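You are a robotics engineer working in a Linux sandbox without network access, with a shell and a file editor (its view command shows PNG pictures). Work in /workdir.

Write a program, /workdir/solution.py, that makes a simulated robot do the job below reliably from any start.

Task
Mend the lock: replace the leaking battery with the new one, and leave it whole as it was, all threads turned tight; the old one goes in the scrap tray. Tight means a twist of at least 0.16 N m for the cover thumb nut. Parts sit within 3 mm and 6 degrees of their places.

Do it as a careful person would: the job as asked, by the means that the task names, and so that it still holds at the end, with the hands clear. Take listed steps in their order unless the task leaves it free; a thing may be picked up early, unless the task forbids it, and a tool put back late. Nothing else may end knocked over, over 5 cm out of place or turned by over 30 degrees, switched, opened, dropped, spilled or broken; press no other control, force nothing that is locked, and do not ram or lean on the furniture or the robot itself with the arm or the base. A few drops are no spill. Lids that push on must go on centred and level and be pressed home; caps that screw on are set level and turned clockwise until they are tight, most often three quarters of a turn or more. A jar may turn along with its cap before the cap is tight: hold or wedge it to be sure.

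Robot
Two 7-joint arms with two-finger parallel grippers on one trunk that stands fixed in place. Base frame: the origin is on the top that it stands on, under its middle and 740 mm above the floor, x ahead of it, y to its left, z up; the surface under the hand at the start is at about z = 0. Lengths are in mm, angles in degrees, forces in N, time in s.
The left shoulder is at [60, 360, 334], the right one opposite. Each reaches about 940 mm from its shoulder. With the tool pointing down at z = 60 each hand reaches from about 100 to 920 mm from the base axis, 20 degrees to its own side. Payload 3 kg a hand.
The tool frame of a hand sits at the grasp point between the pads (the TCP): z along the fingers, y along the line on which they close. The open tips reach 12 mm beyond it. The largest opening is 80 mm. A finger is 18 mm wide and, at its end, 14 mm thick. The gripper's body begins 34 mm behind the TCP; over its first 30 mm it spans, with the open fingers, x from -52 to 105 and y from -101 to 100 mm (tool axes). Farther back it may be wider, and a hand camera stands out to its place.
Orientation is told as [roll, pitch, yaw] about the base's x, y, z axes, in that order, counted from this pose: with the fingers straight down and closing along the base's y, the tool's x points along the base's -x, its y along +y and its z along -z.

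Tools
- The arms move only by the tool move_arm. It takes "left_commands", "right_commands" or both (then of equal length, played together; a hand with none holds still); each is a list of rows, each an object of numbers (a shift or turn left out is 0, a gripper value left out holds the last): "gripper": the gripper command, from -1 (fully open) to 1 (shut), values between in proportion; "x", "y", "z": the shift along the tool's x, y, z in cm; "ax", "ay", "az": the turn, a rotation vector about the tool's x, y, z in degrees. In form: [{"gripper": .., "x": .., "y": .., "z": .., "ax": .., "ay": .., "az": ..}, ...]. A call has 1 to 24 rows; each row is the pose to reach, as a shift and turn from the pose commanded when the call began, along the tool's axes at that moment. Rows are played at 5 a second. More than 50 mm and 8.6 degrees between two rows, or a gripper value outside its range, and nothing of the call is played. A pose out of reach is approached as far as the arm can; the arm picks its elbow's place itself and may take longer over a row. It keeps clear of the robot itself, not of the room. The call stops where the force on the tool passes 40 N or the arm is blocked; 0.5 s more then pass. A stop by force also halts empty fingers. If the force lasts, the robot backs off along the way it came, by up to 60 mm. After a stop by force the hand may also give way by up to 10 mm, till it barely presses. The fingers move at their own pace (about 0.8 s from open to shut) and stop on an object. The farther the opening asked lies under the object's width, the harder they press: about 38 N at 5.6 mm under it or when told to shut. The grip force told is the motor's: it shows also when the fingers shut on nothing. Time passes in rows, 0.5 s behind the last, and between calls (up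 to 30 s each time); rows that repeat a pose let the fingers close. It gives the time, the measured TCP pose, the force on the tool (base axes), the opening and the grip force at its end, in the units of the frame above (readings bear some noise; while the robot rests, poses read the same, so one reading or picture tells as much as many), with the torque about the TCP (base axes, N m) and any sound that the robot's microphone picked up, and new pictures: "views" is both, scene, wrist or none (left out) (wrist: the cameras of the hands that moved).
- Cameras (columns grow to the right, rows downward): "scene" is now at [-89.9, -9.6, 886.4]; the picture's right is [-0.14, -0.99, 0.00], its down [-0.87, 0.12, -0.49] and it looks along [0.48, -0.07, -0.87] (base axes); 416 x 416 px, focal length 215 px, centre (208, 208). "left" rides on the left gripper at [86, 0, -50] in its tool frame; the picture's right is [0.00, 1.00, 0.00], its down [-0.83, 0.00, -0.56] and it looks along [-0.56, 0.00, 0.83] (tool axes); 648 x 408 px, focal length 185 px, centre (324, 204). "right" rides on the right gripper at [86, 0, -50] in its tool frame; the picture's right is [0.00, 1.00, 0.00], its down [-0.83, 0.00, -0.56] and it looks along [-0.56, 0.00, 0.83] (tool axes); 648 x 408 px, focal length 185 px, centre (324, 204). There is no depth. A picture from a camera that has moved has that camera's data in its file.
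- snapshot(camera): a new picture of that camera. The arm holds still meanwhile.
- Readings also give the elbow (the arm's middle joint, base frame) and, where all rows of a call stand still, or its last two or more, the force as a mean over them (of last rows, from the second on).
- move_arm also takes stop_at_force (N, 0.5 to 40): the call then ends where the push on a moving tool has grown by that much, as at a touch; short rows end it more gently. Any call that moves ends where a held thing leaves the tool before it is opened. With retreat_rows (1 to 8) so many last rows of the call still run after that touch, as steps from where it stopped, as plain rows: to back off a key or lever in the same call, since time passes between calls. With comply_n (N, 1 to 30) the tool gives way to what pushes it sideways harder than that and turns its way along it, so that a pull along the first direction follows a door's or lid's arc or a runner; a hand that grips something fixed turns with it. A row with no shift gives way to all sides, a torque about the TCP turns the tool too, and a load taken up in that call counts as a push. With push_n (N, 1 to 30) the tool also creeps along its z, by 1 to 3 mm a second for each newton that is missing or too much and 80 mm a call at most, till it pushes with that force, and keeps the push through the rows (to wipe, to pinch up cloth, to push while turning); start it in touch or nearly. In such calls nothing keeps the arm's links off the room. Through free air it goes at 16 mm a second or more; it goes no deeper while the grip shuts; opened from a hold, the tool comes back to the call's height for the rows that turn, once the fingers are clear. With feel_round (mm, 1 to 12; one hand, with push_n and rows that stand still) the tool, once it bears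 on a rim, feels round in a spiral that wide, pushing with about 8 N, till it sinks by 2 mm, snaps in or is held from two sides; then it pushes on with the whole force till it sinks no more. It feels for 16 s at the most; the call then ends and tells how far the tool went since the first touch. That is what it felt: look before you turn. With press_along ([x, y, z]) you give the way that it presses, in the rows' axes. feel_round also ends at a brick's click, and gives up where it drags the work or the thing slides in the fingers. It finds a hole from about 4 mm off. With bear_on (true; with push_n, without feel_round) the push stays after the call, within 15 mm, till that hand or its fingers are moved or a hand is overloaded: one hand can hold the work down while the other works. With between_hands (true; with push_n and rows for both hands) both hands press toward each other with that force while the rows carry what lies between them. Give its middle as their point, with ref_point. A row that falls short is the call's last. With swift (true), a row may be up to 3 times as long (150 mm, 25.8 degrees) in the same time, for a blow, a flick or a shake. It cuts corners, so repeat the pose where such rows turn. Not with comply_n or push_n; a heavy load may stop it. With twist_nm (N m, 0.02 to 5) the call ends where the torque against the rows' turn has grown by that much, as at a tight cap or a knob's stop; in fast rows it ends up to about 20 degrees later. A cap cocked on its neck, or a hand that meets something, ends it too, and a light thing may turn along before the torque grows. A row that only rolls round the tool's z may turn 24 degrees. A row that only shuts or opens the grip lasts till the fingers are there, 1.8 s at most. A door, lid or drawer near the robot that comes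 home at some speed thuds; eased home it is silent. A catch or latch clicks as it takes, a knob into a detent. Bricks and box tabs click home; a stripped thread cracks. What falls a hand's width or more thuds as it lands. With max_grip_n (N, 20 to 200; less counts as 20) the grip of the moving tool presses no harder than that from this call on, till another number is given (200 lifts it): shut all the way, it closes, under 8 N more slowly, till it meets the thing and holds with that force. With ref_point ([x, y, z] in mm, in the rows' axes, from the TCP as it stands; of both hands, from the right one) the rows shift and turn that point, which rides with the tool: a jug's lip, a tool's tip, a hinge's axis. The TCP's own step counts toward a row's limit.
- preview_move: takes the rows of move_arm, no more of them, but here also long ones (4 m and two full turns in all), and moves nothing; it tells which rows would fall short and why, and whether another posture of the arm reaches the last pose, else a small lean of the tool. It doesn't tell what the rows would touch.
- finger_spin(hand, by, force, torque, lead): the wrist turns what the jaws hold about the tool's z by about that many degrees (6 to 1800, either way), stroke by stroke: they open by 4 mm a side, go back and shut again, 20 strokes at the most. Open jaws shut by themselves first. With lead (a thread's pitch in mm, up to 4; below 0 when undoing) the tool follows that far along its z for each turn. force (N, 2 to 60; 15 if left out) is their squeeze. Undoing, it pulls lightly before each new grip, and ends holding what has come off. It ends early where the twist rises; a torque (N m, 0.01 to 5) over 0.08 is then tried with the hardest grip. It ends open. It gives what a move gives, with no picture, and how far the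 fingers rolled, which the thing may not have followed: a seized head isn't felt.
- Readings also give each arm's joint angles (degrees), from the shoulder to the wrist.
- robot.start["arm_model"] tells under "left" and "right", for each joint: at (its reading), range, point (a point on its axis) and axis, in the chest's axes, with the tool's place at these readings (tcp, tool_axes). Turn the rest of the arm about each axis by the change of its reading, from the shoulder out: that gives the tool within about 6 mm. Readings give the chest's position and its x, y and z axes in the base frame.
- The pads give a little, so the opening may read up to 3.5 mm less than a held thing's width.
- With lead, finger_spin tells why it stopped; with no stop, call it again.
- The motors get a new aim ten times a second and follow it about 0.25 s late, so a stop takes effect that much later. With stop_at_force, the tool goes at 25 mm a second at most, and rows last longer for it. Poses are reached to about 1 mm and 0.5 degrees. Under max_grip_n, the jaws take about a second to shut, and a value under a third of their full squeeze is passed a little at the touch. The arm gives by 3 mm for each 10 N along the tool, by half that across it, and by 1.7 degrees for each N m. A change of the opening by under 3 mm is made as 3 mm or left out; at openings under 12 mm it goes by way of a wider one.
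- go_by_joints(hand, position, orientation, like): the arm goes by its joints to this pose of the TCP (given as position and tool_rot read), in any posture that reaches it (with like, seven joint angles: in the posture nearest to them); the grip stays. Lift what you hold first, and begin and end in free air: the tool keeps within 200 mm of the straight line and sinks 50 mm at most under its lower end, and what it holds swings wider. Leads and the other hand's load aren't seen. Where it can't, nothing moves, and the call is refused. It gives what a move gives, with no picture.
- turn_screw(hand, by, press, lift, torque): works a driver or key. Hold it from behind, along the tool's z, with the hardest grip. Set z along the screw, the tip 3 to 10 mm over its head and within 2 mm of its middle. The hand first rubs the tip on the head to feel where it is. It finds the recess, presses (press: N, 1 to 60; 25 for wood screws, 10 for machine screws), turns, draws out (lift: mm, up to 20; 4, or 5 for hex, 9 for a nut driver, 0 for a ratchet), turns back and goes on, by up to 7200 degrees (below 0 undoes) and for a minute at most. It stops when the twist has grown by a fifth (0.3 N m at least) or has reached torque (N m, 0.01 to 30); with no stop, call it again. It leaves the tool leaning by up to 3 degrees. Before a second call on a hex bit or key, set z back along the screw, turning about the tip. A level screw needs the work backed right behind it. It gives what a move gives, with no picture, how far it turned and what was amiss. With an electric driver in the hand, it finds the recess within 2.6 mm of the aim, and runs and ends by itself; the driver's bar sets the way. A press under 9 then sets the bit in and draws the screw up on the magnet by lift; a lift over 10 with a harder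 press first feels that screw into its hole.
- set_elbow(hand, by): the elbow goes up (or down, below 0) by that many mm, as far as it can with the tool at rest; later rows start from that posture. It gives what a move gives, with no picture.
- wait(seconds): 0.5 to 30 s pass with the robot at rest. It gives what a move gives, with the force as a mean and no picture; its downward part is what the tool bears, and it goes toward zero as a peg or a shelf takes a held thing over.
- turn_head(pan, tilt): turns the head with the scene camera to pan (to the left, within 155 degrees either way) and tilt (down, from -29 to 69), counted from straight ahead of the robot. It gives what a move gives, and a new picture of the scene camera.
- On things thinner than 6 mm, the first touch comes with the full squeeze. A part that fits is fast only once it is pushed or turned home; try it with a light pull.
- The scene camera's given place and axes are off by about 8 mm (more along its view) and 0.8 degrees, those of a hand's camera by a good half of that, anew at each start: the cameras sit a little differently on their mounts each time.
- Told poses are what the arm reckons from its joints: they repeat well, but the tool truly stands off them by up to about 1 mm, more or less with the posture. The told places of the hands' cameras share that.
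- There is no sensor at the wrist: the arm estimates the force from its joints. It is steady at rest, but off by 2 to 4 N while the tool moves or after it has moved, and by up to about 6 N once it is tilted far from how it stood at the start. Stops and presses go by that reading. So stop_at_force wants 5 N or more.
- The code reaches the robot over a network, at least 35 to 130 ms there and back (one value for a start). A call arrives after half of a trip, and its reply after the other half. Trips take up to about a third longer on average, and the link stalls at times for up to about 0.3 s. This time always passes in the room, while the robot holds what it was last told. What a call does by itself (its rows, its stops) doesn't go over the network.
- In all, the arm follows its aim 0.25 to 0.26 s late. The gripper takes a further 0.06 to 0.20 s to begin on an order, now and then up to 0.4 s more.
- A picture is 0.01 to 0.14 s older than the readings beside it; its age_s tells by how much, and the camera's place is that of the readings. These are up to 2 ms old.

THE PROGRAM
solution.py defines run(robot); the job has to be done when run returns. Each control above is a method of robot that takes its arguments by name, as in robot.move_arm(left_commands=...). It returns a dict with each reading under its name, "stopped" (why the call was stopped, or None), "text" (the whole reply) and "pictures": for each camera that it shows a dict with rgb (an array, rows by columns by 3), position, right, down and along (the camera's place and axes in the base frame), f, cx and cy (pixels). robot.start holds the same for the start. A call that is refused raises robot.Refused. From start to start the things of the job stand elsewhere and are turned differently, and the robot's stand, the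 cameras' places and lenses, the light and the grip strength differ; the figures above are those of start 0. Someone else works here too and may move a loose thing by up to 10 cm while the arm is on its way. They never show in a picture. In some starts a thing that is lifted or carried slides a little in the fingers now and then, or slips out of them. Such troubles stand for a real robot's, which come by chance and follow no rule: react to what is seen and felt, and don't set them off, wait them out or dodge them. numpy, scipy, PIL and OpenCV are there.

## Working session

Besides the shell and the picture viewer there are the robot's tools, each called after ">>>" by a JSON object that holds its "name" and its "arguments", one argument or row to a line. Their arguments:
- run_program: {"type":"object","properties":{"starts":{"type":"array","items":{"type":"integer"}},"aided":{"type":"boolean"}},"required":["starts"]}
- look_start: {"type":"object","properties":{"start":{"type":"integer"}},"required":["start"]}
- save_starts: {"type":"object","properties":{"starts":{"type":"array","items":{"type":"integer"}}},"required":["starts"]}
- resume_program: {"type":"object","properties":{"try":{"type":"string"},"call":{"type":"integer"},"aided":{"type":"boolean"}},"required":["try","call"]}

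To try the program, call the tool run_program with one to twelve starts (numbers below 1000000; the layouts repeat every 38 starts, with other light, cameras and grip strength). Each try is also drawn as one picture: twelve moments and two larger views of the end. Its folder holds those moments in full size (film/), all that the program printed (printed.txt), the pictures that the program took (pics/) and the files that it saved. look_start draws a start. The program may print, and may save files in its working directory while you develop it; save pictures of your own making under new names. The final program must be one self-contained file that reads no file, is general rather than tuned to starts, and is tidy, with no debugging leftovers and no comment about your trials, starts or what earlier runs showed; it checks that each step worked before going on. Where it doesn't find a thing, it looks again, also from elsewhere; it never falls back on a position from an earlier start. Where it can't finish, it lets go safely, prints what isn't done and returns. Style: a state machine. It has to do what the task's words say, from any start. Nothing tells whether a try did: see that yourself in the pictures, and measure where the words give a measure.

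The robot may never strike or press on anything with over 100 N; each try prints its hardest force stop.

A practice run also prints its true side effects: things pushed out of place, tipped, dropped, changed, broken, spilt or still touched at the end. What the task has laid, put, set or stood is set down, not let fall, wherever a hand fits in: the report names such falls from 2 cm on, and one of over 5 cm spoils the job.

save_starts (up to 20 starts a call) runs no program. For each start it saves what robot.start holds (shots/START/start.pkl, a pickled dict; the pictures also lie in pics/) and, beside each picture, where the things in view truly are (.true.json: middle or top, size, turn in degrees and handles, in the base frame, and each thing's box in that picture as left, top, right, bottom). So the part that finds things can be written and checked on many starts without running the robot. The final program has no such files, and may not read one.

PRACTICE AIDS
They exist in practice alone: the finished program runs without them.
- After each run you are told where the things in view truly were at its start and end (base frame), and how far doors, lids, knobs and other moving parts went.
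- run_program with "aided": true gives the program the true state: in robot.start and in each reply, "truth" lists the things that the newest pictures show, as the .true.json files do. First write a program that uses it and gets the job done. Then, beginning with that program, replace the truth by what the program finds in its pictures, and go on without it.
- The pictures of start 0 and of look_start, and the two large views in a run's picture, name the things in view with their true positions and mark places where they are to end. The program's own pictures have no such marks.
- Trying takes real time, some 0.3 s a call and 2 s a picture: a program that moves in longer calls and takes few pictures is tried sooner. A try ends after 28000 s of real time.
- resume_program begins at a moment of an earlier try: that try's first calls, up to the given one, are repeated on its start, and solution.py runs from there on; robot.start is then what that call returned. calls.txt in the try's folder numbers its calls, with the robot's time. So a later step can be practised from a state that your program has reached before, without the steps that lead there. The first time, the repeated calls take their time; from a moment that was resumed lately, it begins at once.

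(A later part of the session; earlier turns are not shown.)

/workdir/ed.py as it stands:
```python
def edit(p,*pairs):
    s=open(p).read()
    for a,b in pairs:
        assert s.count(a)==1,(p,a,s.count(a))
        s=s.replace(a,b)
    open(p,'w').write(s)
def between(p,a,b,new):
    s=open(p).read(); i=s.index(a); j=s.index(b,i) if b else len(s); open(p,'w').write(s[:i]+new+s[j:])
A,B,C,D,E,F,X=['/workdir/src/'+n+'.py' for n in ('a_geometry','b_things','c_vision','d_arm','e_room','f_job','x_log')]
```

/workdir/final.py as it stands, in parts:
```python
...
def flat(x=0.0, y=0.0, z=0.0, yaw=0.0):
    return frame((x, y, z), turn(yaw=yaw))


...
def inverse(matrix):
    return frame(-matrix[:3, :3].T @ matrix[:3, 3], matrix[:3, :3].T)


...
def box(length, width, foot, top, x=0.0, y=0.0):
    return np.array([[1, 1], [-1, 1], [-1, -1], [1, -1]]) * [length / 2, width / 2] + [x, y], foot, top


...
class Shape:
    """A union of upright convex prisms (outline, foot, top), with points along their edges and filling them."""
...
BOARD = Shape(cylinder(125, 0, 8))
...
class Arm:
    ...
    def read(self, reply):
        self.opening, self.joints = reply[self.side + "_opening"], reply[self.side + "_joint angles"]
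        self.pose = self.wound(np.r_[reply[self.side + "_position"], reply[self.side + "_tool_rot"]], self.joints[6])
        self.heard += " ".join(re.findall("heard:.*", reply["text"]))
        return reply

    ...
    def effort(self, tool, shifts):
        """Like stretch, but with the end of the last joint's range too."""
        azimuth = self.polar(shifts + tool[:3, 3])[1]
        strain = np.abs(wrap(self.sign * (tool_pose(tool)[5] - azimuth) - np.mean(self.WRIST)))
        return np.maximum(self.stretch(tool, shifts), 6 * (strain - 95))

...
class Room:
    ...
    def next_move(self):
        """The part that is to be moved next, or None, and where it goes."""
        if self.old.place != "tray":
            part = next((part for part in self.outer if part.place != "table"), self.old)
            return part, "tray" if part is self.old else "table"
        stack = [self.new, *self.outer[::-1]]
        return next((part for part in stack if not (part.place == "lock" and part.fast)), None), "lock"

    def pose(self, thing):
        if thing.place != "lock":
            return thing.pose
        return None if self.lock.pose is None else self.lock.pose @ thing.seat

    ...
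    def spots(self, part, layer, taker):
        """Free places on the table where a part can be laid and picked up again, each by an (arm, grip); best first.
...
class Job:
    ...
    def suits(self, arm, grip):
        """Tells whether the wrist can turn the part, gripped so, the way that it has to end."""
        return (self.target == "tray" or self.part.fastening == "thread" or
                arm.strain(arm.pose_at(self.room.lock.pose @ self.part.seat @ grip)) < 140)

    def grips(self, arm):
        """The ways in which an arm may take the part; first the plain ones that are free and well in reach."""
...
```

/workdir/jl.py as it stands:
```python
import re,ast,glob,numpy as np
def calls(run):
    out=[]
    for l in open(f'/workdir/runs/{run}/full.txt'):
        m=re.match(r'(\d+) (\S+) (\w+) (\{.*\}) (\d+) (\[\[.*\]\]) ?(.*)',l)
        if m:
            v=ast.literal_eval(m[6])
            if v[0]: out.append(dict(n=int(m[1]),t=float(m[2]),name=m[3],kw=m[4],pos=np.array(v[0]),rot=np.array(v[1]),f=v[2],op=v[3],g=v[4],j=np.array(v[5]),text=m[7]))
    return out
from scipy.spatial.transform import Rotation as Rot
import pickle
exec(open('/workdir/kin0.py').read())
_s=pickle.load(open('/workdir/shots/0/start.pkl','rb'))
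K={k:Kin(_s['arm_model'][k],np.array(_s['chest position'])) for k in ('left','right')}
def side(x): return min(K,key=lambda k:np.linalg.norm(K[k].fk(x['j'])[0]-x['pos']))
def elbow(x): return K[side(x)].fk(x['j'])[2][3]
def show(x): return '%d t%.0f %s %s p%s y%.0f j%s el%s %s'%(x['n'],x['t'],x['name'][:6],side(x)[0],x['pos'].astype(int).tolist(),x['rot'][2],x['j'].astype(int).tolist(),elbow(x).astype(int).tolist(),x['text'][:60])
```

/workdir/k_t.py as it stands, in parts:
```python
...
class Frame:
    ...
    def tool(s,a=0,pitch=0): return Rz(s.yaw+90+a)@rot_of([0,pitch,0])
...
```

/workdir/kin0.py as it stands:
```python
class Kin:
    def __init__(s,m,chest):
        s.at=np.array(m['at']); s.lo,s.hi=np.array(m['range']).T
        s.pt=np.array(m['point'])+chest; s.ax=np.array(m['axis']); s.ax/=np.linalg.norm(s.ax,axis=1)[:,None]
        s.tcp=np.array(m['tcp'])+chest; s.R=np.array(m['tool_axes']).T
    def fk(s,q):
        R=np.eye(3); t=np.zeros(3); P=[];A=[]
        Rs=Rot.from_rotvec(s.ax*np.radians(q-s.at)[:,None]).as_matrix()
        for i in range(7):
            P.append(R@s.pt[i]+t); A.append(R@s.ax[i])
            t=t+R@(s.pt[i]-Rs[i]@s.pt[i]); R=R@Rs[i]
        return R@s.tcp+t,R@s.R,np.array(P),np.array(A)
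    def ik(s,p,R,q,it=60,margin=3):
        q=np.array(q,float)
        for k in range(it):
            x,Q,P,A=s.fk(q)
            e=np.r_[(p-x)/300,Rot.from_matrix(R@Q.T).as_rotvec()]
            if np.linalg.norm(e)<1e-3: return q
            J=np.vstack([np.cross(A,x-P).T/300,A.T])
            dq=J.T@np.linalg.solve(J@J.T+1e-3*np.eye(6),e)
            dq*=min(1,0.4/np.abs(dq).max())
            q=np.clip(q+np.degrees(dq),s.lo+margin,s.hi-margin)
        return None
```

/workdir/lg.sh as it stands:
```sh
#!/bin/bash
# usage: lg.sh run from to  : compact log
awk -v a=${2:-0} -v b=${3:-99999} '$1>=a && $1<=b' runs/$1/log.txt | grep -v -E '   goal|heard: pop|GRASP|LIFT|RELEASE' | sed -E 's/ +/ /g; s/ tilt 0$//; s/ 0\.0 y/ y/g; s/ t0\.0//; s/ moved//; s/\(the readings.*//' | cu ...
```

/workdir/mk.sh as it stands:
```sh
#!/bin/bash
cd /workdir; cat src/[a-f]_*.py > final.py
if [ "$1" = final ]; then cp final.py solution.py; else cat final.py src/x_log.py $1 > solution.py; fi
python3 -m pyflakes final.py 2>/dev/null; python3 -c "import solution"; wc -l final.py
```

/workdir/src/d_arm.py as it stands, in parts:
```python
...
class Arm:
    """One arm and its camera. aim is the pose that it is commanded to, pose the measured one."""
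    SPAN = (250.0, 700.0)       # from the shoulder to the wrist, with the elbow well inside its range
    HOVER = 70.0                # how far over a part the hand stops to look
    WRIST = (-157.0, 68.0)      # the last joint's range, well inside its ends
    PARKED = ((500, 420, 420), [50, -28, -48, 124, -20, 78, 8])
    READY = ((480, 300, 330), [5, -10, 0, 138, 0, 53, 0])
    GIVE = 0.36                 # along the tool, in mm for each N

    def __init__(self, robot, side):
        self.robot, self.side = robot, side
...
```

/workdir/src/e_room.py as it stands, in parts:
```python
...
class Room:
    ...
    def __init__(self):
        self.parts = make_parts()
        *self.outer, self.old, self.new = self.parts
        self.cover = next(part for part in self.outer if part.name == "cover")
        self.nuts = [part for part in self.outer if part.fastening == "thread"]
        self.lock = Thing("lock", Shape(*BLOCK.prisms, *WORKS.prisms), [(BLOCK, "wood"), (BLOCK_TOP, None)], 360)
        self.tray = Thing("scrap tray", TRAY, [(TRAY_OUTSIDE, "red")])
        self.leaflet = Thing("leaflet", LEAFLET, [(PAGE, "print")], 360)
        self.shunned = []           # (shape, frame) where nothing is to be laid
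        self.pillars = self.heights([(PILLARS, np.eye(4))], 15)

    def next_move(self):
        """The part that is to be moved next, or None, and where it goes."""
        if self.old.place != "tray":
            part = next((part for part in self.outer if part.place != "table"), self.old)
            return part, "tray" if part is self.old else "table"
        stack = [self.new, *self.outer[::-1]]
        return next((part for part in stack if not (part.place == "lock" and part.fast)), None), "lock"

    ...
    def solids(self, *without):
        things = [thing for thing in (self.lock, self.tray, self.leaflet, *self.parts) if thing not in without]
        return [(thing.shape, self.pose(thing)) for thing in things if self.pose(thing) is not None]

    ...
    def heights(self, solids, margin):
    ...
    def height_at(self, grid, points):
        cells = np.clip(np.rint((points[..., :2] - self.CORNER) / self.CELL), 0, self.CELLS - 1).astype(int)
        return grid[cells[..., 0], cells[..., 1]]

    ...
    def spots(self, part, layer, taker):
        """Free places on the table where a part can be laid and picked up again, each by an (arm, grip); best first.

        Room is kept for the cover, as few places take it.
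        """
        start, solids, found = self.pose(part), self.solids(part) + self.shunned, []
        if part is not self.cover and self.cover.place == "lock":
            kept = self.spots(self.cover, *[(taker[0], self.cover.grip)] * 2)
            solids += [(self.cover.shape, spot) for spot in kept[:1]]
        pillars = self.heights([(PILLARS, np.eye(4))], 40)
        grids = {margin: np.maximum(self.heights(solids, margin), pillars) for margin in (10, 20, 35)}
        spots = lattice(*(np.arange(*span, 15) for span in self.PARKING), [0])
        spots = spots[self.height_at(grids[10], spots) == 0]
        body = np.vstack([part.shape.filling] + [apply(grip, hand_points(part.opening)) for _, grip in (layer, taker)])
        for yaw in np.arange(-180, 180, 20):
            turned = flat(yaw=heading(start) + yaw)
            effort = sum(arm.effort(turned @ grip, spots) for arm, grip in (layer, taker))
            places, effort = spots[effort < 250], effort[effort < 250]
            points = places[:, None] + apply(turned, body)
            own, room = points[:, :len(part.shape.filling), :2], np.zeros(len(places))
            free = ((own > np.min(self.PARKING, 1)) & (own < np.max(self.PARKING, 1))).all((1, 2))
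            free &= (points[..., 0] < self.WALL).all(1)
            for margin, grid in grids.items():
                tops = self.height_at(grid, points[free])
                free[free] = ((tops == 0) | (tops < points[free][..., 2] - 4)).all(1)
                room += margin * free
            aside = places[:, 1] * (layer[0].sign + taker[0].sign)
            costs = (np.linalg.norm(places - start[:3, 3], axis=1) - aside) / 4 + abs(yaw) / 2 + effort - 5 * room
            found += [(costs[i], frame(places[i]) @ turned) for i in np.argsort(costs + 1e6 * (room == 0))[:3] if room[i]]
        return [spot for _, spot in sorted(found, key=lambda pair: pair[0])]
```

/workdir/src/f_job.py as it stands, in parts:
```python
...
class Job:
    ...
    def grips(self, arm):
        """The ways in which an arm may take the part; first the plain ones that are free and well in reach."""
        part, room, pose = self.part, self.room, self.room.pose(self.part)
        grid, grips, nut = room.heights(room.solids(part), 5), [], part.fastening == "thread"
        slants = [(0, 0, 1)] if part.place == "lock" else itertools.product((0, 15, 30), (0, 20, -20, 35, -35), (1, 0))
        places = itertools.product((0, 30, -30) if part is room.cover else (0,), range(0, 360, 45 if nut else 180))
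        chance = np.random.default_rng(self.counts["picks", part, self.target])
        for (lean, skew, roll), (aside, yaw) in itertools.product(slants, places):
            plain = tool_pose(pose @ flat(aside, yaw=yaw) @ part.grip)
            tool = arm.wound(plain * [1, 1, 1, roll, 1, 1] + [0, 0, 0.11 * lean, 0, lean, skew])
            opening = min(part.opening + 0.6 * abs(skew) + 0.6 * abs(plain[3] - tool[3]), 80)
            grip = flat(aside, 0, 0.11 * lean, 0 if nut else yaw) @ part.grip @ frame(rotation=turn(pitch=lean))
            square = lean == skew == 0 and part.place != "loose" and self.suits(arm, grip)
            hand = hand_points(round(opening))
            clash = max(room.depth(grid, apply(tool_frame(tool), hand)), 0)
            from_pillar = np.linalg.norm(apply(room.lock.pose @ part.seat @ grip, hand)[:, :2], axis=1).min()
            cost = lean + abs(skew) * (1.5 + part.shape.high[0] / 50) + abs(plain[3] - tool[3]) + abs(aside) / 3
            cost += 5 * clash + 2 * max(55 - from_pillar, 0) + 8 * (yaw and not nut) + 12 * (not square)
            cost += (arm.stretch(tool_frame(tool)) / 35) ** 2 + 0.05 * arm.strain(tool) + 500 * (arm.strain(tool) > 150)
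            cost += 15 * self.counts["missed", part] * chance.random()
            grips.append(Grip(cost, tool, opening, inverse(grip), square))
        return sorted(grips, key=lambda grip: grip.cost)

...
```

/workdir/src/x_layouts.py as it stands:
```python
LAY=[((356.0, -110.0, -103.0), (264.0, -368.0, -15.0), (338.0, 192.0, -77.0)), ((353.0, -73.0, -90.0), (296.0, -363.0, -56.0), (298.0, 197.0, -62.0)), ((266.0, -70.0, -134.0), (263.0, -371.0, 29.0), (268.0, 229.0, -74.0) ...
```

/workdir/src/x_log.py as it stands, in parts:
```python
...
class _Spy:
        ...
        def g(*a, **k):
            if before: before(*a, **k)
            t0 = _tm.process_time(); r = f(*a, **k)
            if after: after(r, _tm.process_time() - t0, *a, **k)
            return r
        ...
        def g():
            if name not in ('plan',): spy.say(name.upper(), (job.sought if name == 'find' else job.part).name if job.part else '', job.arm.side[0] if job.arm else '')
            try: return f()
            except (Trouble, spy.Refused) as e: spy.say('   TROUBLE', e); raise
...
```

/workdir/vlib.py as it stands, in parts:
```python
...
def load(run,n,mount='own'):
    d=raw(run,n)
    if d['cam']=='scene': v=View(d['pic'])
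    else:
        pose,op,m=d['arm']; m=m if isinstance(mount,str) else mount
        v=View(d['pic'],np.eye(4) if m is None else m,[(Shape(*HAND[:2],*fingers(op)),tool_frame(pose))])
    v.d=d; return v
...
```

```bash
cd /workdir && cat > t.py <<'E'
exec(open('final.py').read())
import json,pickle,time,sys
exec(open('src/x_layouts.py').read())
class Fake:
    start=pickle.load(open('shots/0/start.pkl','rb'))
def one(s):
    j=Job(Fake); room=j.room
    l=[t for c in ('scene','left','right') for t in json.load(open(f'shots/{s}/pics/000_{c}.true.json'))['things'] if t['name']=='leaflet'][0]
    room.leaflet.pose=flat(l['centre'][0]-15,l['centre'][1],0,l['yaw'])
    for th,(x,y,a) in zip((room.lock,room.new,room.tray),LAY[s]): th.pose=flat(x,y,8*(th is room.new),a); th.place='table'
    room.new.place='loose'; room.shunned=[(BOARD,room.new.pose)]
    out=[]; t0=time.time()
    for k in range(24):
        j.part,j.target=room.next_move(); p=j.part
        if p is None: break
        j.taker=min(j.arms,key=j.cost_to_put); j.arm=min(j.arms,key=j.cost_to_pick); g=j.grips(j.arm)[0]
        tag=p.name.split()[-1][:3]+(':'+j.arm.side[0]+j.taker.side[0] if 'right' in (j.arm.side,j.taker.side) else '')
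        note=(' c%.0f'%g.cost if g.cost>19 else '')+(' l%.0f'%g.tool[4] if g.tool[4]>1 else '')
        p.pose=room.pose(p); p.place='hand'; j.held=g.held
        if j.target=='table' or not g.square or j.arm is not j.taker:
            for taker in (j.taker,j.arm):
                grip=p.grip if j.suits(taker,p.grip) else flat(yaw=180)@p.grip
                sp=room.spots(p,(j.arm,inverse(j.held)),(taker,grip))
                if sp: break
                j.counts['put',p,taker]+=1; note+=' NOSPOT'
            if not sp: out.append(tag+note+' FAIL'); break
            e=max(j.arm.effort(sp[0]@inverse(j.held),np.zeros(3)),taker.effort(sp[0]@grip,np.zeros(3)))
            note+=(' e%.0f'%e if e>60 else '')+(' relay' if j.target!='table' else ''); p.pose=sp[0]; p.place='table'
        else:
            p.place=j.target; p.fast=True
            if j.target=='tray': p.pose=room.tray.pose
        if note or ':' in tag: out.append(tag+note)
    return '%d: '%s+', '.join(out)
from multiprocessing import Pool
for l in Pool(2).map(one,[int(a) for a in sys.argv[1:]] or range(38),1): print(l)
E
time python3 t.py
```

```text
0: lev c42, tur c56, bat relay
1: lev c41, tur c55, bat:rr c23, bat relay
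2: lev c43, tur c57, bat:rr c21, bat c19 relay
3: lev c43, tur c57, bat c46 l15 relay
4: lev c41, tur c55, bat:rr c23, bat:rl c43 l30 relay
5: lev c41, tur c55, bat c34 l15 e229 relay, bat c28 l15 e229 relay, bat c28 l15 e229 relay, bat c28 l15 e229 relay, bat c28 l15 e229 relay, bat c28 l15 e229 relay, bat c28 l15 e229 relay, bat c28 l15 e229 relay, bat c28 l15 e229 relay, bat c28 l15 e229 relay, bat c28 l15 e229 relay, bat c28 l15 e229 relay, bat c28 l15 e229 relay, bat c28 l15 e229 relay, bat c28 l15 e229 relay, bat c28 l15 e229 relay, bat c28 l15 e229 relay
6: lev c39, tur c53, bat:rr c22, bat:rl c37 l15 relay
7: lev c41, tur c55, bat:rr c41, bat relay
8: lev c42, tur c56, bat:rr c22, bat c21 relay
9: lev c40, tur c54, bat:rr c24, bat c93 l15 relay
10: lev c43, bat c40 relay
11: lev c43, tur c57, bat:rr c21, bat c31 l15 relay
12: lev c42, tur c56, bat:rr c26, bat c20 e144 relay
13: lev c41, tur c54, bat:lr relay, bat:rr, bat c46 l15 relay
14: lev c42, tur c56, bat:rr c22, bat relay
15: lev c41, tur c55, bat:rr c24, bat c21 relay
16: lev c41, tur c55, bat c28, bat c40 relay
17: lev c39, tur c53, bat:rr c46, bat relay
18: lev c41, tur c55, bat:rr c24, bat c54 l30 relay
19: lev c41, tur c55, bat:rr c39, bat c110 relay
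20: lev c42, tur c56, bat:rr c23, bat relay
21: lev c42, tur c56, bat:rr c24, bat relay
22: lev c42, tur c56, bat:rr c22, bat c21 relay
23: lev c41, tur c55, bat:rr c24, bat relay
24: lev c41, tur c55, nut c29, cla c27, bat c41, bat c43 relay, bat c26, cla c29
25: lev c42, bat c23 relay
26: lev c41, tur c55, bat c46 l30 relay
27: lev c39, tur c53, bat c21 relay
28: lev c41, tur c55, bat:rr c24, bat c46 l30 e120 relay
29: lev c42, tur c56, bat:rr c22, bat c21 relay
30: lev c41, tur c55, bat c62 relay
31: lev c39, tur c53, bat c56 l30 relay
32: lev c39, tur c53, bat:rr c32, bat relay
33: lev c43, tur c57, bat:rr c22, bat:rl c47 l15 relay
34: lev c43, tur c56, bat relay
35: lev c41, tur c55, bat:rl c59 l30 e231 relay, bat c28 l15 relay
36: lev c40, tur c54, bat:rl c44 l30 relay
37: lev c43, cla c42, bat:rr c22, bat c21 e195 relay
real	3m31.513s
user	6m44.887s
sys	0m6.369s
```

```bash
cd /workdir && python3 - <<'E'
exec(open('ed.py').read())
edit(D,("SPAN = (250.0, 700.0)","SPAN = (250.0, 695.0)"))
edit(E,("+ abs(yaw) / 2 + effort - 5 * room","+ abs(yaw) / 2 + effort ** 2 / 100 - 5 * room"))
edit(F,('''        grid, grips, nut = room.heights(room.solids(part), 5), [], part.fastening == "thread"
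        slants = [(0, 0, 1)] if part.place == "lock" else itertools.product((0, 15, 30), (0, 20, -20, 35, -35), (1, 0))
''','''        slants, own = itertools.product((0, 15, 30), (0, 20, -20, 35, -35), (1, 0)), [part]
        if part.place == "lock":
            slants, own = [(0, 0, 1)], [room.lock] + [other for other in room.parts if other.place == "lock"]
        grid, grips, nut = room.heights(room.solids(*own), 5), [], part.fastening == "thread"
'''),("12 * (not square)","30 * (not square)"))
E
./mk.sh; python3 t.py | cut -c1-150
```

```text
1421 final.py
0: bat c35 relay
1: bat:rr, bat c33 relay
2: bat:rr, bat c37 relay
3: bat c67 l30 relay
4: bat:rr, bat:rl c61 l30 relay
5: bat c52 l15 NOSPOT NOSPOT FAIL
6: bat:rr, bat:rl c55 l15 relay
7: bat:rr c26, bat c34 relay
8: bat:rr, bat c49 l15 relay
9: bat:rr, bat c112 l15 relay
10: bat c83 relay
11: bat:rr, bat c56 l15 relay
12: bat:rr, bat c38 e144 relay
13: bat:lr relay, bat:rr, bat c75 l30 relay
14: bat:rr, bat c31 relay
15: bat:rr, bat c39 relay
16: bat c73 relay
17: bat:rr c31, bat c32 relay
18: bat:rr, bat c88 l30 relay
19: bat:rr c24, bat:rl c101 l30 e132 relay
20: bat:rr, bat c32 relay
21: bat:rr, bat c33 relay
22: bat:rr, bat c39 relay
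23: bat:rr, bat c32 relay
24: nut c29, cla c27, bat c26, bat c61 relay, bat c26, cla c29
25: bat c50 relay
26: bat c65 l30 relay
27: bat c39 relay
28: bat:rr, bat c65 l30 e120 relay
29: bat:rr, bat c39 relay
30: bat c115 relay
31: bat c84 l30 relay
32: bat:rr, bat c34 relay
33: bat:rr, bat:rl c65 l15 relay
34: bat c36 relay
35: bat:rl c77 l30 e231 relay, bat c45
36: bat:rl c62 l30 relay
37: bat:rr, bat c39 e194 relay
```

```bash
cd /workdir && python3 - <<'E'
exec(open('ed.py').read())
edit('t.py',("    return '%d: '%s+', '.join(out)","    return '%d: '%s+', '.join(out),im"),
("        p.pose=room.pose(p); p.place='hand'; j.held=g.held\n","""        p.pose=room.pose(p); p.place='hand'; j.held=g.held
        if p is room.new:
            gr=np.maximum(room.heights(room.solids(),0),room.pillars)[30:170,40:265]
            im=cv2.resize(cv2.applyColorMap(np.clip(np.sqrt(gr)*20,0,255).astype(np.uint8),cv2.COLORMAP_TURBO)[::-1,::-1],None,fx=1.6,fy=1.6); cv2.putText(im,str(s),(2,12),0,.4,(255,255,255))
"""),
("for l in Pool(2).map(one,[int(a) for a in sys.argv[1:]] or range(38),1): print(l)","""res=Pool(2).map(one,[int(a) for a in sys.argv[1:]] or range(38),1)
for l,_ in res: print(l)
ims=[im for _,im in res][:6]
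while len(ims)%3: ims.append(ims[0]*0)
cv2.imwrite('v/a.png',np.vstack([np.hstack(ims[i:i+3]) for i in range(0,len(ims),3)]))"""))
E
python3 t.py 5 35 37 12 28 19
```

```text
5: bat c52 l15 NOSPOT NOSPOT FAIL
35: bat:rl c77 l30 e231 relay, bat c45
37: bat:rr, bat c39 e194 relay
12: bat:rr, bat c38 e144 relay
28: bat:rr, bat c65 l30 e120 relay
19: bat:rr c24, bat:rl c101 l30 e132 relay
```

View /workdir/v/a.png

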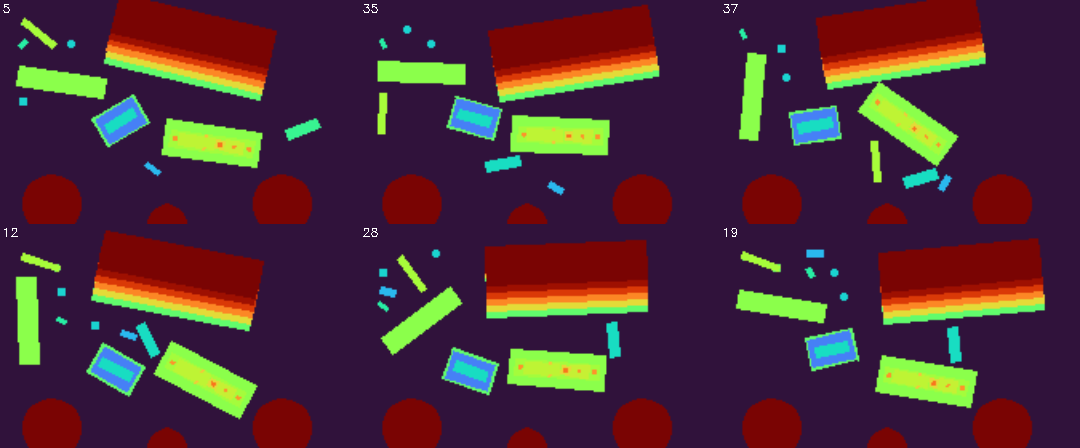

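```bash
cd /workdir && python3 - <<'E'
exec(open('ed.py').read())
edit(E,('''        """The part that is to be moved next, or None, and where it goes."""
        if self.old.place != "tray":
            part = next((part for part in self.outer if part.place != "table"), self.old)
''','''        """The part that is to be moved next, or None, and where it goes. The new battery is laid ready first."""
        if self.old.place != "tray":
            part = next((part for part in (self.new, *self.outer) if part.place != "table"), self.old)
'''))
edit('t.py',("if p is room.new:\n","if p is room.old:\n"),("note+=(' e%.0f'%e if e>60 else '')+(' relay' if j.target!='table' else '')","note+=(' e%.0f'%e if e>60 else '')+(' relay' if j.target!='table' else '')"))
E
./mk.sh; python3 t.py | cut -c1-150 | tr '\n' '|'
```

```text
1421 final.pymultiprocessing.pool.RemoteTraceback: 
"""
Traceback (most recent call last):
  File "/workdir/t.py", line 36, in one
    return '%d: '%s+', '.join(out),im
                                   ^^
UnboundLocalError: cannot access local variable 'im' where it is not associated with a value
"""

The above exception was the direct cause of the following exception:

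Traceback (most recent call last):
  File "/workdir/t.py", line 38, in <module>
    res=Pool(2).map(one,[int(a) for a in sys.argv[1:]] or range(38),1)
UnboundLocalError: cannot access local variable 'im' where it is not associated with a value
```

```bash
cd /workdir && python3 - <<'E'
exec(open('ed.py').read())
edit('t.py',("if p is room.old:\n","if p is room.old or room.old.place=='lock':\n"))
E
python3 t.py | cut -c1-150 | tr '\n' '|'
```

```text
0: bat c35|1: bat c33, bat:rr|2: bat c37, bat:rr|3: bat c67 l30|4: bat:rl c61 l30 e84, bat:rr|5: bat c52 l15, bat c93|6: bat:rl c55 l15, bat:rr|7: bat c34, bat:rr c26, bat c34|8: bat c49 l15, bat:rr|9: bat c112 l15, bat:rr|10: bat c83, cov NOSPOT NOSPOT FAIL|11: bat c56 l15, bat:rr|12: bat c38, bat:rr|13: bat c75 l30, bat:lr relay, bat:rr|14: bat c31, bat:rr|15: bat c39, bat:rr|16: bat c73|17: bat c32, bat:rr c31|18: bat c88 l30, bat:rr, bat c56|19: bat:rl c101 l30, bat:rr c24|20: bat c32, bat:rr|21: bat c33, bat:rr, bat c33|22: bat c39 e158, cov NOSPOT NOSPOT FAIL|23: bat c83, bat:rr|24: bat c61, nut c29, cla c27, bat c26, bat c26, cla c29|25: bat c50|26: bat c65 l30|27: bat c39|28: bat c65 l30, bat:rr, bat c35|29: bat c39, bat:rr|30: bat c115|31: bat c84 l30, bat c34|32: bat c34, bat:rr|33: bat:rl c65 l15, bat:rr|34: bat c36|35: bat:rl c77 l30 e90|36: bat:rl c62 l30|37: bat c39, bat:rr|
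```

```bash
cd /workdir && python3 - <<'E'
exec(open('ed.py').read())
between(E,"        Room is kept for the cover","        pillars = self.heights(",'''        Room is kept for the cover, as few places take it, and for the fingers beside it and the new battery.
        """
        start, solids, found = self.pose(part), self.solids(part) + self.shunned, []
        claims = [(self.new, self.new.pose)] if self.new.place == "table" else []
        if part is not self.cover and self.cover.place == "lock":
            claims += [(self.cover, spot) for spot in self.spots(self.cover, *[(taker[0], self.cover.grip)] * 2)[:1]]
        solids += [(Shape(*other.shape.prisms, box(30, other.opening + 60, 0, 40)), spot) for other, spot in claims]
''')
edit(E,("for margin in (10, 20, 35)}","for margin in (5, 10, 20, 35)}"),("self.height_at(grids[10], spots)","self.height_at(grids[5], spots)"))
E
./mk.sh; python3 t.py 10 22 5 18 7 21 28 31 23 24| cut -c1-150 | tr '\n' '|'
```

```text
1422 final.py
10: bat c83|22: bat c39, bat:rr|5: bat c52 l15|18: bat c88 l30, bat:rr|7: bat c34, bat:rr c26|21: bat c33, bat:rr|28: bat c65 l30, bat:rr|31: bat c84 l30 e79|23: bat c83, bat:rr|24: bat c61, nut c29, cla c27, bat c26, bat c29, cla c28|
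```

View /workdir/v/a.png

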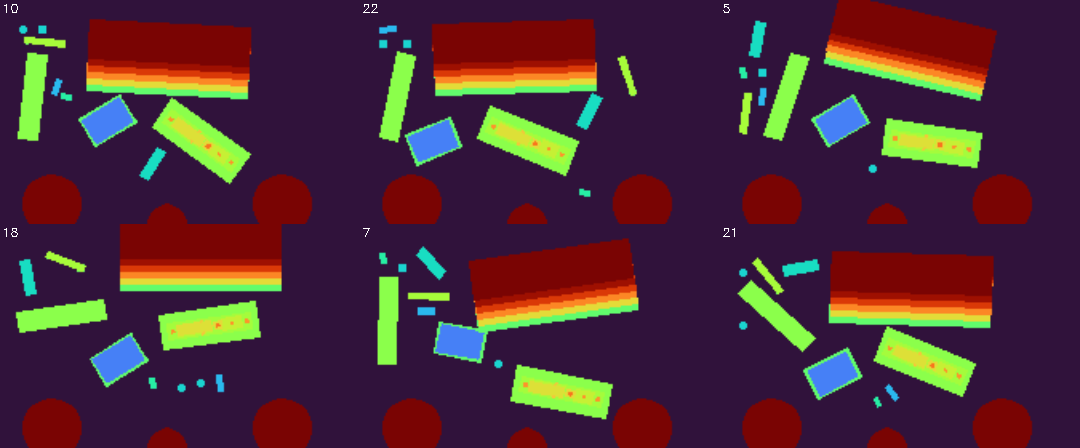

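>>> {"name": "run_program", "arguments": {
  "starts": [7,14,24,9,19,30,13,22],
  "aided": true
}}

```text
start 7: the program ran to its end; ended at 1184 s after 628 calls; force stops 2, the hardest at 40 N; side effects: none; picture: runs/021_start7/film.png
truly, at the start (base frame, mm): door lock middle [172.0, -108.0, 48.0], turned -101.0 degrees; new battery middle [259.0, -384.0, 17.0], turned 164.0 degrees; lock cover middle [172.0, -108.0, 55.0], turned -101.0 degrees; door lever middle [218.0, -143.0, 95.0], turned -101.0 degrees; lock scrap top [329.0, 209.0, 4.0], turned -101.0 degrees; leaflet middle [531.0, -82.0, 133.0], turned -82.0 degrees; parts board middle [253.0, -422.0, 4.0], turned -70.0 degrees; scrap tray middle [329.0, 209.0, 15.0], turned -101.0 degrees
truly, at the end (base frame, mm): door lock middle [169.0, -105.0, 48.0], turned -101.0 degrees; lock cover middle [170.0, -105.0, 55.0], turned -101.0 degrees; cover thumb nut middle [191.0, 9.0, 80.0], turned 111.0 degrees; cover thumb nut middle [147.0, -219.0, 80.0], turned 99.0 degrees; thumb turn middle [156.0, -174.0, 85.0], turned -101.0 degrees; door lever middle [215.0, -141.0, 95.0], turned -101.0 degrees; leaking battery middle [328.0, 209.0, 13.0], turned 79.0 degrees; lock scrap top [329.0, 209.0, 4.0], turned -101.0 degrees
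FASTEN (near nut): the turning stopped: stopped in row 11 (left hand): the force on the tool passed its limit at 40 N (the readings are from after the stop); the commanded pose is now the measured one
The lock is whole with its new battery, and the old one lies in the scrap tray.
t 1184.0 calls 628 pics 79

start 14: the program ran to its end; ended at 969 s after 568 calls; force stops 0; side effects: none; picture: runs/021_start14/film.png
truly, at the start (base frame, mm): door lock middle [285.0, 8.0, 48.0], turned -107.0 degrees; new battery middle [296.0, -342.0, 14.0], turned -134.0 degrees; lock cover middle [285.0, 8.0, 55.0], turned -107.0 degrees; door lever middle [327.0, -32.0, 95.0], turned -107.0 degrees; lock scrap top [255.0, 303.0, 4.0], turned -100.0 degrees; leaflet middle [547.0, -7.0, 133.0], turned -93.0 degrees; scrap tray middle [255.0, 303.0, 15.0], turned -100.0 degrees; parts board middle [250.0, -302.0, 4.0], turned -111.0 degrees
truly, at the end (base frame, mm): door lock middle [285.0, 7.0, 48.0], turned -107.0 degrees; lock cover middle [286.0, 6.0, 55.0], turned -107.0 degrees; cover thumb nut middle [319.0, 118.0, 80.0], turned -159.0 degrees; cover thumb nut middle [252.0, -104.0, 80.0], turned -162.0 degrees; thumb turn middle [265.0, -60.0, 85.0], turned -107.0 degrees; door lever middle [327.0, -33.0, 95.0], turned -107.0 degrees; leaking battery middle [254.0, 300.0, 13.0], turned 94.0 degrees; lock scrap top [255.0, 303.0, 4.0], turned -100.0 degrees
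LIFT (clamp): it is not between the fingers as it should be
LIFT (clamp): it is not between the fingers as it should be
The lock is whole with its new battery, and the old one lies in the scrap tray.
t 968.9 calls 568 pics 93

start 24: the program ran to its end; ended at 591 s after 307 calls; force stops 0; side effects: none; picture: runs/021_start24/film.png
truly, at the start (base frame, mm): door lock middle [139.0, -57.0, 48.0], turned -99.0 degrees; new battery middle [251.0, -297.0, 17.0], turned -5.0 degrees; lock cover middle [139.0, -57.0, 55.0], turned -99.0 degrees; cover thumb nut middle [157.0, 58.0, 80.0], turned -99.0 degrees; cover thumb nut middle [120.0, -171.0, 80.0], turned -99.0 degrees; thumb turn middle [127.0, -126.0, 85.0], turned -99.0 degrees; door lever middle [185.0, -91.0, 95.0], turned -99.0 degrees; lock scrap top [345.0, 111.0, 4.0], turned 145.0 degrees; leaflet middle [592.0, -64.0, 133.0], turned -87.0 degrees; scrap tray middle [345.0, 111.0, 15.0], turned 145.0 degrees; parts board middle [251.0, -341.0, 4.0], turned -126.0 degrees
truly, at the end (base frame, mm): door lock middle [139.0, -57.0, 48.0], turned -99.0 degrees; new battery middle [562.0, 420.0, 9.0], turned 36.0 degrees; lock cover middle [139.0, -57.0, 55.0], turned -99.0 degrees; cover thumb nut middle [157.0, 58.0, 80.0], turned -99.0 degrees; cover thumb nut middle [120.0, -171.0, 80.0], turned -99.0 degrees; thumb turn middle [127.0, -126.0, 85.0], turned -99.0 degrees; door lever middle [238.0, -48.0, 11.0], turned -104.0 degrees; lock scrap top [345.0, 111.0, 4.0], turned 145.0 degrees
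LAY (lever): it slipped out of the fingers
The job is not done. The old battery is not in the scrap tray, the new one is not in the lock. Not fitted or not fast: lever.
t 591.2 calls 307 pics 72

start 9: the program ran to its end; ended at 1313 s after 808 calls; force stops 4, the hardest at 40 N; side effects: none; picture: runs/021_start9/film.png
truly, at the start (base frame, mm): door lock middle [342.0, -101.0, 48.0], turned -67.0 degrees; new battery middle [258.0, -439.0, 17.0], turned -98.0 degrees; lock cover middle [342.0, -101.0, 55.0], turned -67.0 degrees; cover thumb nut middle [296.0, 6.0, 80.0], turned -67.0 degrees; cover thumb nut middle [388.0, -207.0, 80.0], turned -67.0 degrees; thumb turn middle [370.0, -165.0, 85.0], turned -67.0 degrees; door lever middle [400.0, -104.0, 95.0], turned -67.0 degrees; lock scrap top [263.0, 176.0, 4.0], turned -68.0 degrees; leaflet middle [617.0, -131.0, 133.0], turned -85.0 degrees; parts board middle [276.0, -393.0, 4.0], turned -70.0 degrees
truly, at the end (base frame, mm): door lock middle [341.0, -99.0, 48.0], turned -67.0 degrees; lock cover middle [341.0, -100.0, 55.0], turned -67.0 degrees; cover thumb nut middle [387.0, -206.0, 80.0], turned -139.0 degrees; thumb turn middle [545.0, 316.0, 7.0], turned 35.0 degrees; door lever middle [554.0, 410.0, 21.0], turned -47.0 degrees; leaking battery middle [263.0, 175.0, 13.0], turned -68.0 degrees; lock scrap top [263.0, 176.0, 4.0], turned -68.0 degrees
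REACH (new battery): the left arm can't reach it
SEAT (thumb turn): it slipped out of the fingers
LIFT (thumb turn): it is not between the fingers as it should be
GRASP (thumb turn): the fingers did not get it
GRASP (thumb turn): the fingers did not get it
LIFT (thumb turn): it is not between the fingers as it should be
GRASP (thumb turn): the fingers did not get it
GRASP (thumb turn): the fingers did not get it
GRASP (thumb turn): the fingers did not get it
GRASP (thumb turn): the fingers did not get it
The job is not done. The old battery is in the scrap tray, the new one is in the lock. Not fitted or not fast: lever, thumb turn.
t 1313.0 calls 808 pics 136

start 19: the program ran to its end; ended at 1040 s after 593 calls; force stops 1, the hardest at 40 N; side effects: none; picture: runs/021_start19/film.png
truly, at the start (base frame, mm): door lock middle [205.0, -121.0, 48.0], turned -100.0 degrees; new battery middle [276.0, -413.0, 17.0], turned 47.0 degrees; lock cover middle [205.0, -121.0, 55.0], turned -100.0 degrees; cover thumb nut middle [225.0, -7.0, 80.0], turned -100.0 degrees; cover thumb nut middle [185.0, -235.0, 80.0], turned -100.0 degrees; thumb turn middle [193.0, -190.0, 85.0], turned -100.0 degrees; door lever middle [252.0, -156.0, 95.0], turned -100.0 degrees; lock scrap top [306.0, 173.0, 4.0], turned -78.0 degrees; leaflet middle [542.0, -231.0, 133.0], turned -85.0 degrees; parts board middle [254.0, -401.0, 4.0], turned -103.0 degrees; scrap tray middle [306.0, 173.0, 15.0], turned -78.0 degrees
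truly, at the end (base frame, mm): door lock middle [204.0, -120.0, 48.0], turned -100.0 degrees; lock cover middle [204.0, -120.0, 55.0], turned -100.0 degrees; cover thumb nut middle [225.0, -6.0, 80.0], turned -169.0 degrees; cover thumb nut middle [183.0, -234.0, 80.0], turned 26.0 degrees; thumb turn middle [192.0, -189.0, 85.0], turned -101.0 degrees; door lever middle [250.0, -155.0, 95.0], turned -100.0 degrees; leaking battery middle [305.0, 172.0, 13.0], turned 102.0 degrees; lock scrap top [306.0, 173.0, 4.0], turned -78.0 degrees; leaflet middle [542.0, -231.0, 133.0], turned -85.0 degrees
UNSCREW (far nut): the turning stopped: stopped in row 1 (left hand): the force on the tool passed its limit at 40 N (the readings are from after the stop); the commanded pose is now the measured one
REACH (cover): the cover is not where it should be
The lock is whole with its new battery, and the old one lies in the scrap tray.
t 1040.3 calls 593 pics 88

start 30: the program ran to its end; ended at 980 s after 635 calls; force stops 8, the hardest at 48 N; side effects: none; picture: runs/021_start30/film.png
truly, at the start (base frame, mm): door lock middle [262.0, -101.0, 48.0], turned -92.0 degrees; new battery middle [249.0, -414.0, 17.0], turned -162.0 degrees; lock cover middle [262.0, -101.0, 55.0], turned -92.0 degrees; door lever middle [313.0, -128.0, 95.0], turned -92.0 degrees; lock scrap top [348.0, 186.0, 4.0], turned -58.0 degrees; leaflet middle [529.0, -240.0, 133.0], turned -97.0 degrees; scrap tray middle [348.0, 186.0, 15.0], turned -58.0 degrees; parts board middle [239.0, -380.0, 4.0], turned -116.0 degrees
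truly, at the end (base frame, mm): door lock middle [262.0, -101.0, 48.0], turned -91.0 degrees; lock cover middle [262.0, -101.0, 55.0], turned -91.0 degrees; cover thumb nut middle [531.0, 450.0, 7.0], turned -94.0 degrees; cover thumb nut middle [574.0, 210.0, 7.0], turned 18.0 degrees; thumb turn middle [589.0, 301.0, 11.0], turned 68.0 degrees; door lever middle [523.0, 458.0, 21.0], turned -49.0 degrees; leaking battery middle [349.0, 188.0, 13.0], turned -58.0 degrees; lock scrap top [348.0, 186.0, 4.0], turned -58.0 degrees; leaflet middle [529.0, -240.0, 133.0], turned -97.0 degrees
REACH (new battery): the left arm can't reach it
LAY (clamp): the left arm stopped: stopped in row 13 (left hand): the force on the tool passed its limit at 44 N (the readings are from after the stop); the commanded pose is now the measured one
LAY (clamp): the left arm stopped: stopped in row 4 (left hand): the force on the tool passed its limit at 44 N (the readings are from after the stop); the commanded pose is now the measured one
LAY (clamp): the left arm stopped: stopped in row 4 (left hand): the force on the tool passed its limit at 45 N (the readings are from after the stop); the commanded pose is now the measured one
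LAY (clamp): the left arm stopped: stopped in row 4 (left hand): the force on the tool passed its limit at 41 N (the readings are from after the stop); the commanded pose is now the measured one
LAY (clamp): the left arm stopped: stopped in row 3 (left hand): the force on the tool passed its limit at 46 N (the readings are from after the stop); the commanded pose is now the measured one
LAY (clamp): the left arm stopped: stopped in row 3 (left hand): the force on the tool passed its limit at 42 N (the readings are from after the stop); the commanded pose is now the measured one
LAY (clamp): the left arm stopped: stopped in row 3 (left hand): the force on the tool passed its limit at 48 N (the readings are from after the stop); the commanded pose is now the measured one
LAY (clamp): the left arm stopped: stopped in row 3 (left hand): the force on the tool passed its limit at 47 N (the readings are from after the stop); the commanded pose is now the measured one
REACH (near nut): the near nut is not where it should be
REACH (near nut): the near nut is not where it should be
REACH (near nut): the near nut is not where it should be
REACH (near nut): the near nut is not where it should be
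REACH (near nut): the near nut is not where it should be
REACH (near nut): the near nut is not where it should be
REACH (near nut): the near nut is not where it should be
REACH (near nut): the near nut is not where it should be
REACH (near nut): the near nut is not where it should be
The job is not done. The old battery is in the scrap tray, the new one is in the lock. Not fitted or not fast: lever, thumb turn, far nut, near nut.
t 979.6 calls 635 pics 120

start 13: the program ran to its end; ended at 931 s after 573 calls; force stops 2, the hardest at 44 N; side effects: none; picture: runs/021_start13/film.png
truly, at the start (base frame, mm): door lock middle [178.0, -126.0, 48.0], turned -92.0 degrees; new battery middle [303.0, -433.0, 17.0], turned -87.0 degrees; lock cover middle [178.0, -126.0, 55.0], turned -92.0 degrees; door lever middle [228.0, -154.0, 95.0], turned -92.0 degrees; lock scrap top [278.0, 193.0, 4.0], turned -118.0 degrees; leaflet middle [609.0, -98.0, 133.0], turned -89.0 degrees
truly, at the end (base frame, mm): door lock middle [201.0, -57.0, 48.0], turned -45.0 degrees; lock cover middle [201.0, -58.0, 55.0], turned -45.0 degrees; cover thumb nut middle [119.0, 25.0, 80.0], turned -121.0 degrees; cover thumb nut middle [283.0, -139.0, 80.0], turned -72.0 degrees; thumb turn middle [250.0, -107.0, 85.0], turned -45.0 degrees; door lever middle [256.0, -39.0, 95.0], turned -45.0 degrees; leaking battery middle [279.0, 193.0, 13.0], turned 61.0 degrees; lock scrap top [278.0, 193.0, 4.0], turned -118.0 degrees
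LAY (new battery): the left arm stopped: stopped in row 5 (left hand): the arm was blocked; the commanded pose is now the measured one
LAY (new battery): it slipped out of the fingers
FIND (new battery): the left arm stopped: stopped in row 6 (left hand): the force on the tool passed its limit at 44 N (the readings are from after the stop); the commanded pose is now the measured one
SEAT (new battery): it slipped out of the fingers
The lock is whole with its new battery, and the old one lies in the scrap tray.
t 930.7 calls 573 pics 89

start 22: the program ran to its end; ended at 208 s after 143 calls; force stops 0; side effects: none; picture: runs/021_start22/film.png
truly, at the start (base frame, mm): door lock middle [258.0, -2.0, 48.0], turned -112.0 degrees; new battery middle [230.0, -317.0, 13.0], turned 71.0 degrees; lock cover middle [258.0, -2.0, 55.0], turned -112.0 degrees; door lever middle [296.0, -45.0, 95.0], turned -112.0 degrees; lock scrap top [256.0, 293.0, 4.0], turned -68.0 degrees; leaflet middle [543.0, 40.0, 133.0], turned -88.0 degrees; scrap tray middle [256.0, 293.0, 15.0], turned -68.0 degrees
truly, at the end (base frame, mm): door lock middle [258.0, -2.0, 48.0], turned -112.0 degrees; new battery middle [225.0, -319.0, 12.0], turned 58.0 degrees; lock cover middle [258.0, -2.0, 55.0], turned -112.0 degrees; door lever middle [296.0, -45.0, 95.0], turned -112.0 degrees; lock scrap top [256.0, 293.0, 4.0], turned -68.0 degrees; parts board middle [295.0, -316.0, 4.0], turned -122.0 degrees
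LIFT (new battery): it is not between the fingers as it should be
GRASP (new battery): the left arm stopped: out of reach
RECOVER (new battery): the left arm stopped: out of reach
RECOVER (new battery): the left arm stopped: out of reach
RECOVER (new battery): the left arm stopped: out of reach
RECOVER (new battery): the left arm stopped: out of reach
RECOVER (new battery): the left arm stopped: out of reach
RECOVER (new battery): the left arm stopped: out of reach
RECOVER (new battery): the left arm stopped: out of reach
The job is not done. The old battery is not in the scrap tray, the new one is not in the lock. Not fitted or not fast: nothing.
GIVE_UP (new battery): the left arm stopped: out of reach
t 207.8 calls 143 pics 22
```

```bash
cd /workdir; W=140 ./lg.sh 021_start13 40 190 | head -40; python3 - <<'E'
exec(open('/workdir/jl.py').read())
c=calls('021_start13')
ii=[k for k,x in enumerate(c) if 'blocked' in x['text'] or 'limit' in x['text']]
for i in ii[:2]:
  for x in c[i-4:i+3]: print(show(x).replace(', ',' '), x['rot'][:2], x['op'], x['f'])
  print()
E
```

```text
 42.9 #24 FIND scrap tray l
 55.5 #36 recog p7 3 scrap tray (278.7 192.5 y61.4) 1.0 2.4s
 55.5 #36 settle scrap tray table ERR 0.1 0.8 y-0.6
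 68.6 #41 FIND lock r
 81.8 #54 calib p10 3 (176.9 -126.6 y-92.4) ERR 0.6 -1.1 y-0.4 tilt 0 mount [-3.8 2. 2.5] 3.9s
 81.8 #54 settle lock table ERR 0.6 -1.1 y-0.4
 81.8 #54 FIND new battery r
 97.4 #65 recog p13 3 new battery (302.5 -432.8 7.3 y92.8 t0.5) 0.98 5.5s
 97.4 #65 settle new battery loose ERR -0.3 -0.5 -0.7 y-0.2
 110.2 #69 REACH new battery l
 110.2 #70 grip [-0.000e+00 -0.000e+00 1.930e+01 -1.000e-01 3.000e+01 1.797e+02]
 121.9 #76 refit p14 new battery 1.00 (0.1 1.3 y0.2) ERR -0.2 0.8 -0.7 y-0.0
 127.4 #80 held p15 0.94 d -0.1 0.5 a0.3 op 29.4 ERR 1.2 0.0 -0.4 y-0.4
 129.0 #81 LAY new battery l
 132.8 #84 ! move_arm the left forearm leant on something, up to 11 N | stopped in row 5 (left hand): the arm was blocked; the commanded pos
 132.8 #84 TROUBLE the left arm stopped: stopped in row 5 (left hand): the arm was blocked; the commanded pose is now the measured one
 132.8 #84 RECOVER new battery l
 133.9 #85 LAY new battery l
 140.2 #88 TROUBLE it slipped out of the fingers
 140.2 #88 RECOVER new battery l
 144.1 #91 ! move_arm heard: snap
 145.9 #93 FIND lock l
 148.1 #96 ! move_arm stopped in row 6 (left hand): the force on the tool passed its limit at 44 N 
 148.1 #96 TROUBLE the left arm stopped: stopped in row 6 (left hand): the force on the tool passed its limit at 44 N 
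 148.1 #96 RECOVER new battery l
 153.4 #101 FIND lock l
 163.3 #111 recog p18 3 lock (201.6 -58.1 y-45.4) 0.64 7.1s
 163.3 #111 settle lock table ERR 0.5 0.4 y-0.4
 163.3 #111 FIND new battery l
 181.2 #121 recog p21 3 new battery (432.5 -78.2 0.1 y-25.2 t5.9) 0.93 4.9s
 181.2 #121 settle new battery table ERR 0.6 0.0 y-0.2
 181.2 #121 REACH lever l
 189.0 #125 refit p22 lock 0.97 (-0.3 -0.2 y0.0) ERR 0.1 0.1 y-0.4
 189.0 #125 refit p22 lever 0.83 (0.3 0.3 y-0.2) ERR -0.4 -0.3 5.0 y-0.6 tilt 2
77 t123 move_a l p[303 -415 57] y93 j[40 72 43 72 -59 25 -169] el[266 110 372]  [ 0.4 29.9] 44.2 [-2.3, 3.6, 2.2]
78 t126 move_a l p[304 -433 26] y93 j[44 79 43 63 -57 26 -172] el[249 94 334]  [ 0.4 29.8] 44.2 [-0.7, 1.8, 1.8]
79 t127 move_a l p[304 -433 26] y93 j[44 79 43 63 -57 26 -172] el[250 94 334]  [ 0.4 29.8] 29.4 [-0.8, 1.8, 1.9]
81 t129 move_a l p[304 -433 36] y93 j[44 78 43 64 -57 27 -172] el[251 95 341]  [ 0.3 29.8] 29.4 [-1.4, 2.0, 1.7]
84 t133 move_a l p[336 -385 39] y102 j[40 68 35 77 -62 19 -154] el[272 118 387] the left forearm leant on something up to 11 N | stopped in [ 0.2 30.4] 29.4 [-3.0, -0.3, 0.8]
85 t134 wait l p[336 -385 39] y102 j[40 68 35 77 -62 19 -154] el[272 117 387] the left forearm leant on something up to 5 N [ 0.2 30.4] 29.4 [-3.3, -0.4, 0.8]
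88 t140 move_a l p[435 -17 39] y165 j[38 29 2 127 -103 13 -54] el[235 215 568] the left forearm leant on something up to 30 N | heard: pop [-0.5 28.6] 0.0 [2.2, 1.6, -1.6]

90 t142 move_a l p[435 -17 40] y164 j[38 29 2 127 -105 13 -52] el[234 215 568]  [-0.3 29. ] 43.8 [2.2, 1.3, -0.1]
91 t144 move_a l p[404 -7 100] y164 j[39 16 3 137 -95 13 -61] el[188 248 612] heard: snap [-0.2 29.3] 43.8 [5.8, 5.5, -2.9]
92 t145 wait l p[404 -7 100] y164 j[39 16 3 137 -95 13 -61] el[188 248 612]  [-0.2 29.4] 43.8 [5.8, 5.7, -2.9]
93 t146 move_a l p[402 -8 101] y164 j[39 16 3 138 -90 13 -65] el[187 249 613] heard: pop [-0.4 28.2] 43.8 [6.6, 5.0, -2.5]
96 t148 move_a l p[309 -7 104] y158 j[35 9 14 151 -52 10 -101] el[154 267 632] stopped in row 6 (left hand): the force on the tool passed i [ 0.8 14.5] 79.7 [7.7, 1.7, -0.3]
97 t149 wait l p[311 -7 104] y158 j[35 9 13 150 -54 10 -100] el[155 266 631]  [ 0.6 14.9] 79.7 [7.6, 0.8, -1.9]
98 t150 move_a l p[311 -7 104] y158 j[35 9 13 150 -54 10 -100] el[155 266 631]  [ 0.6 15. ] 79.7 [7.5, 0.8, -2.0]
```

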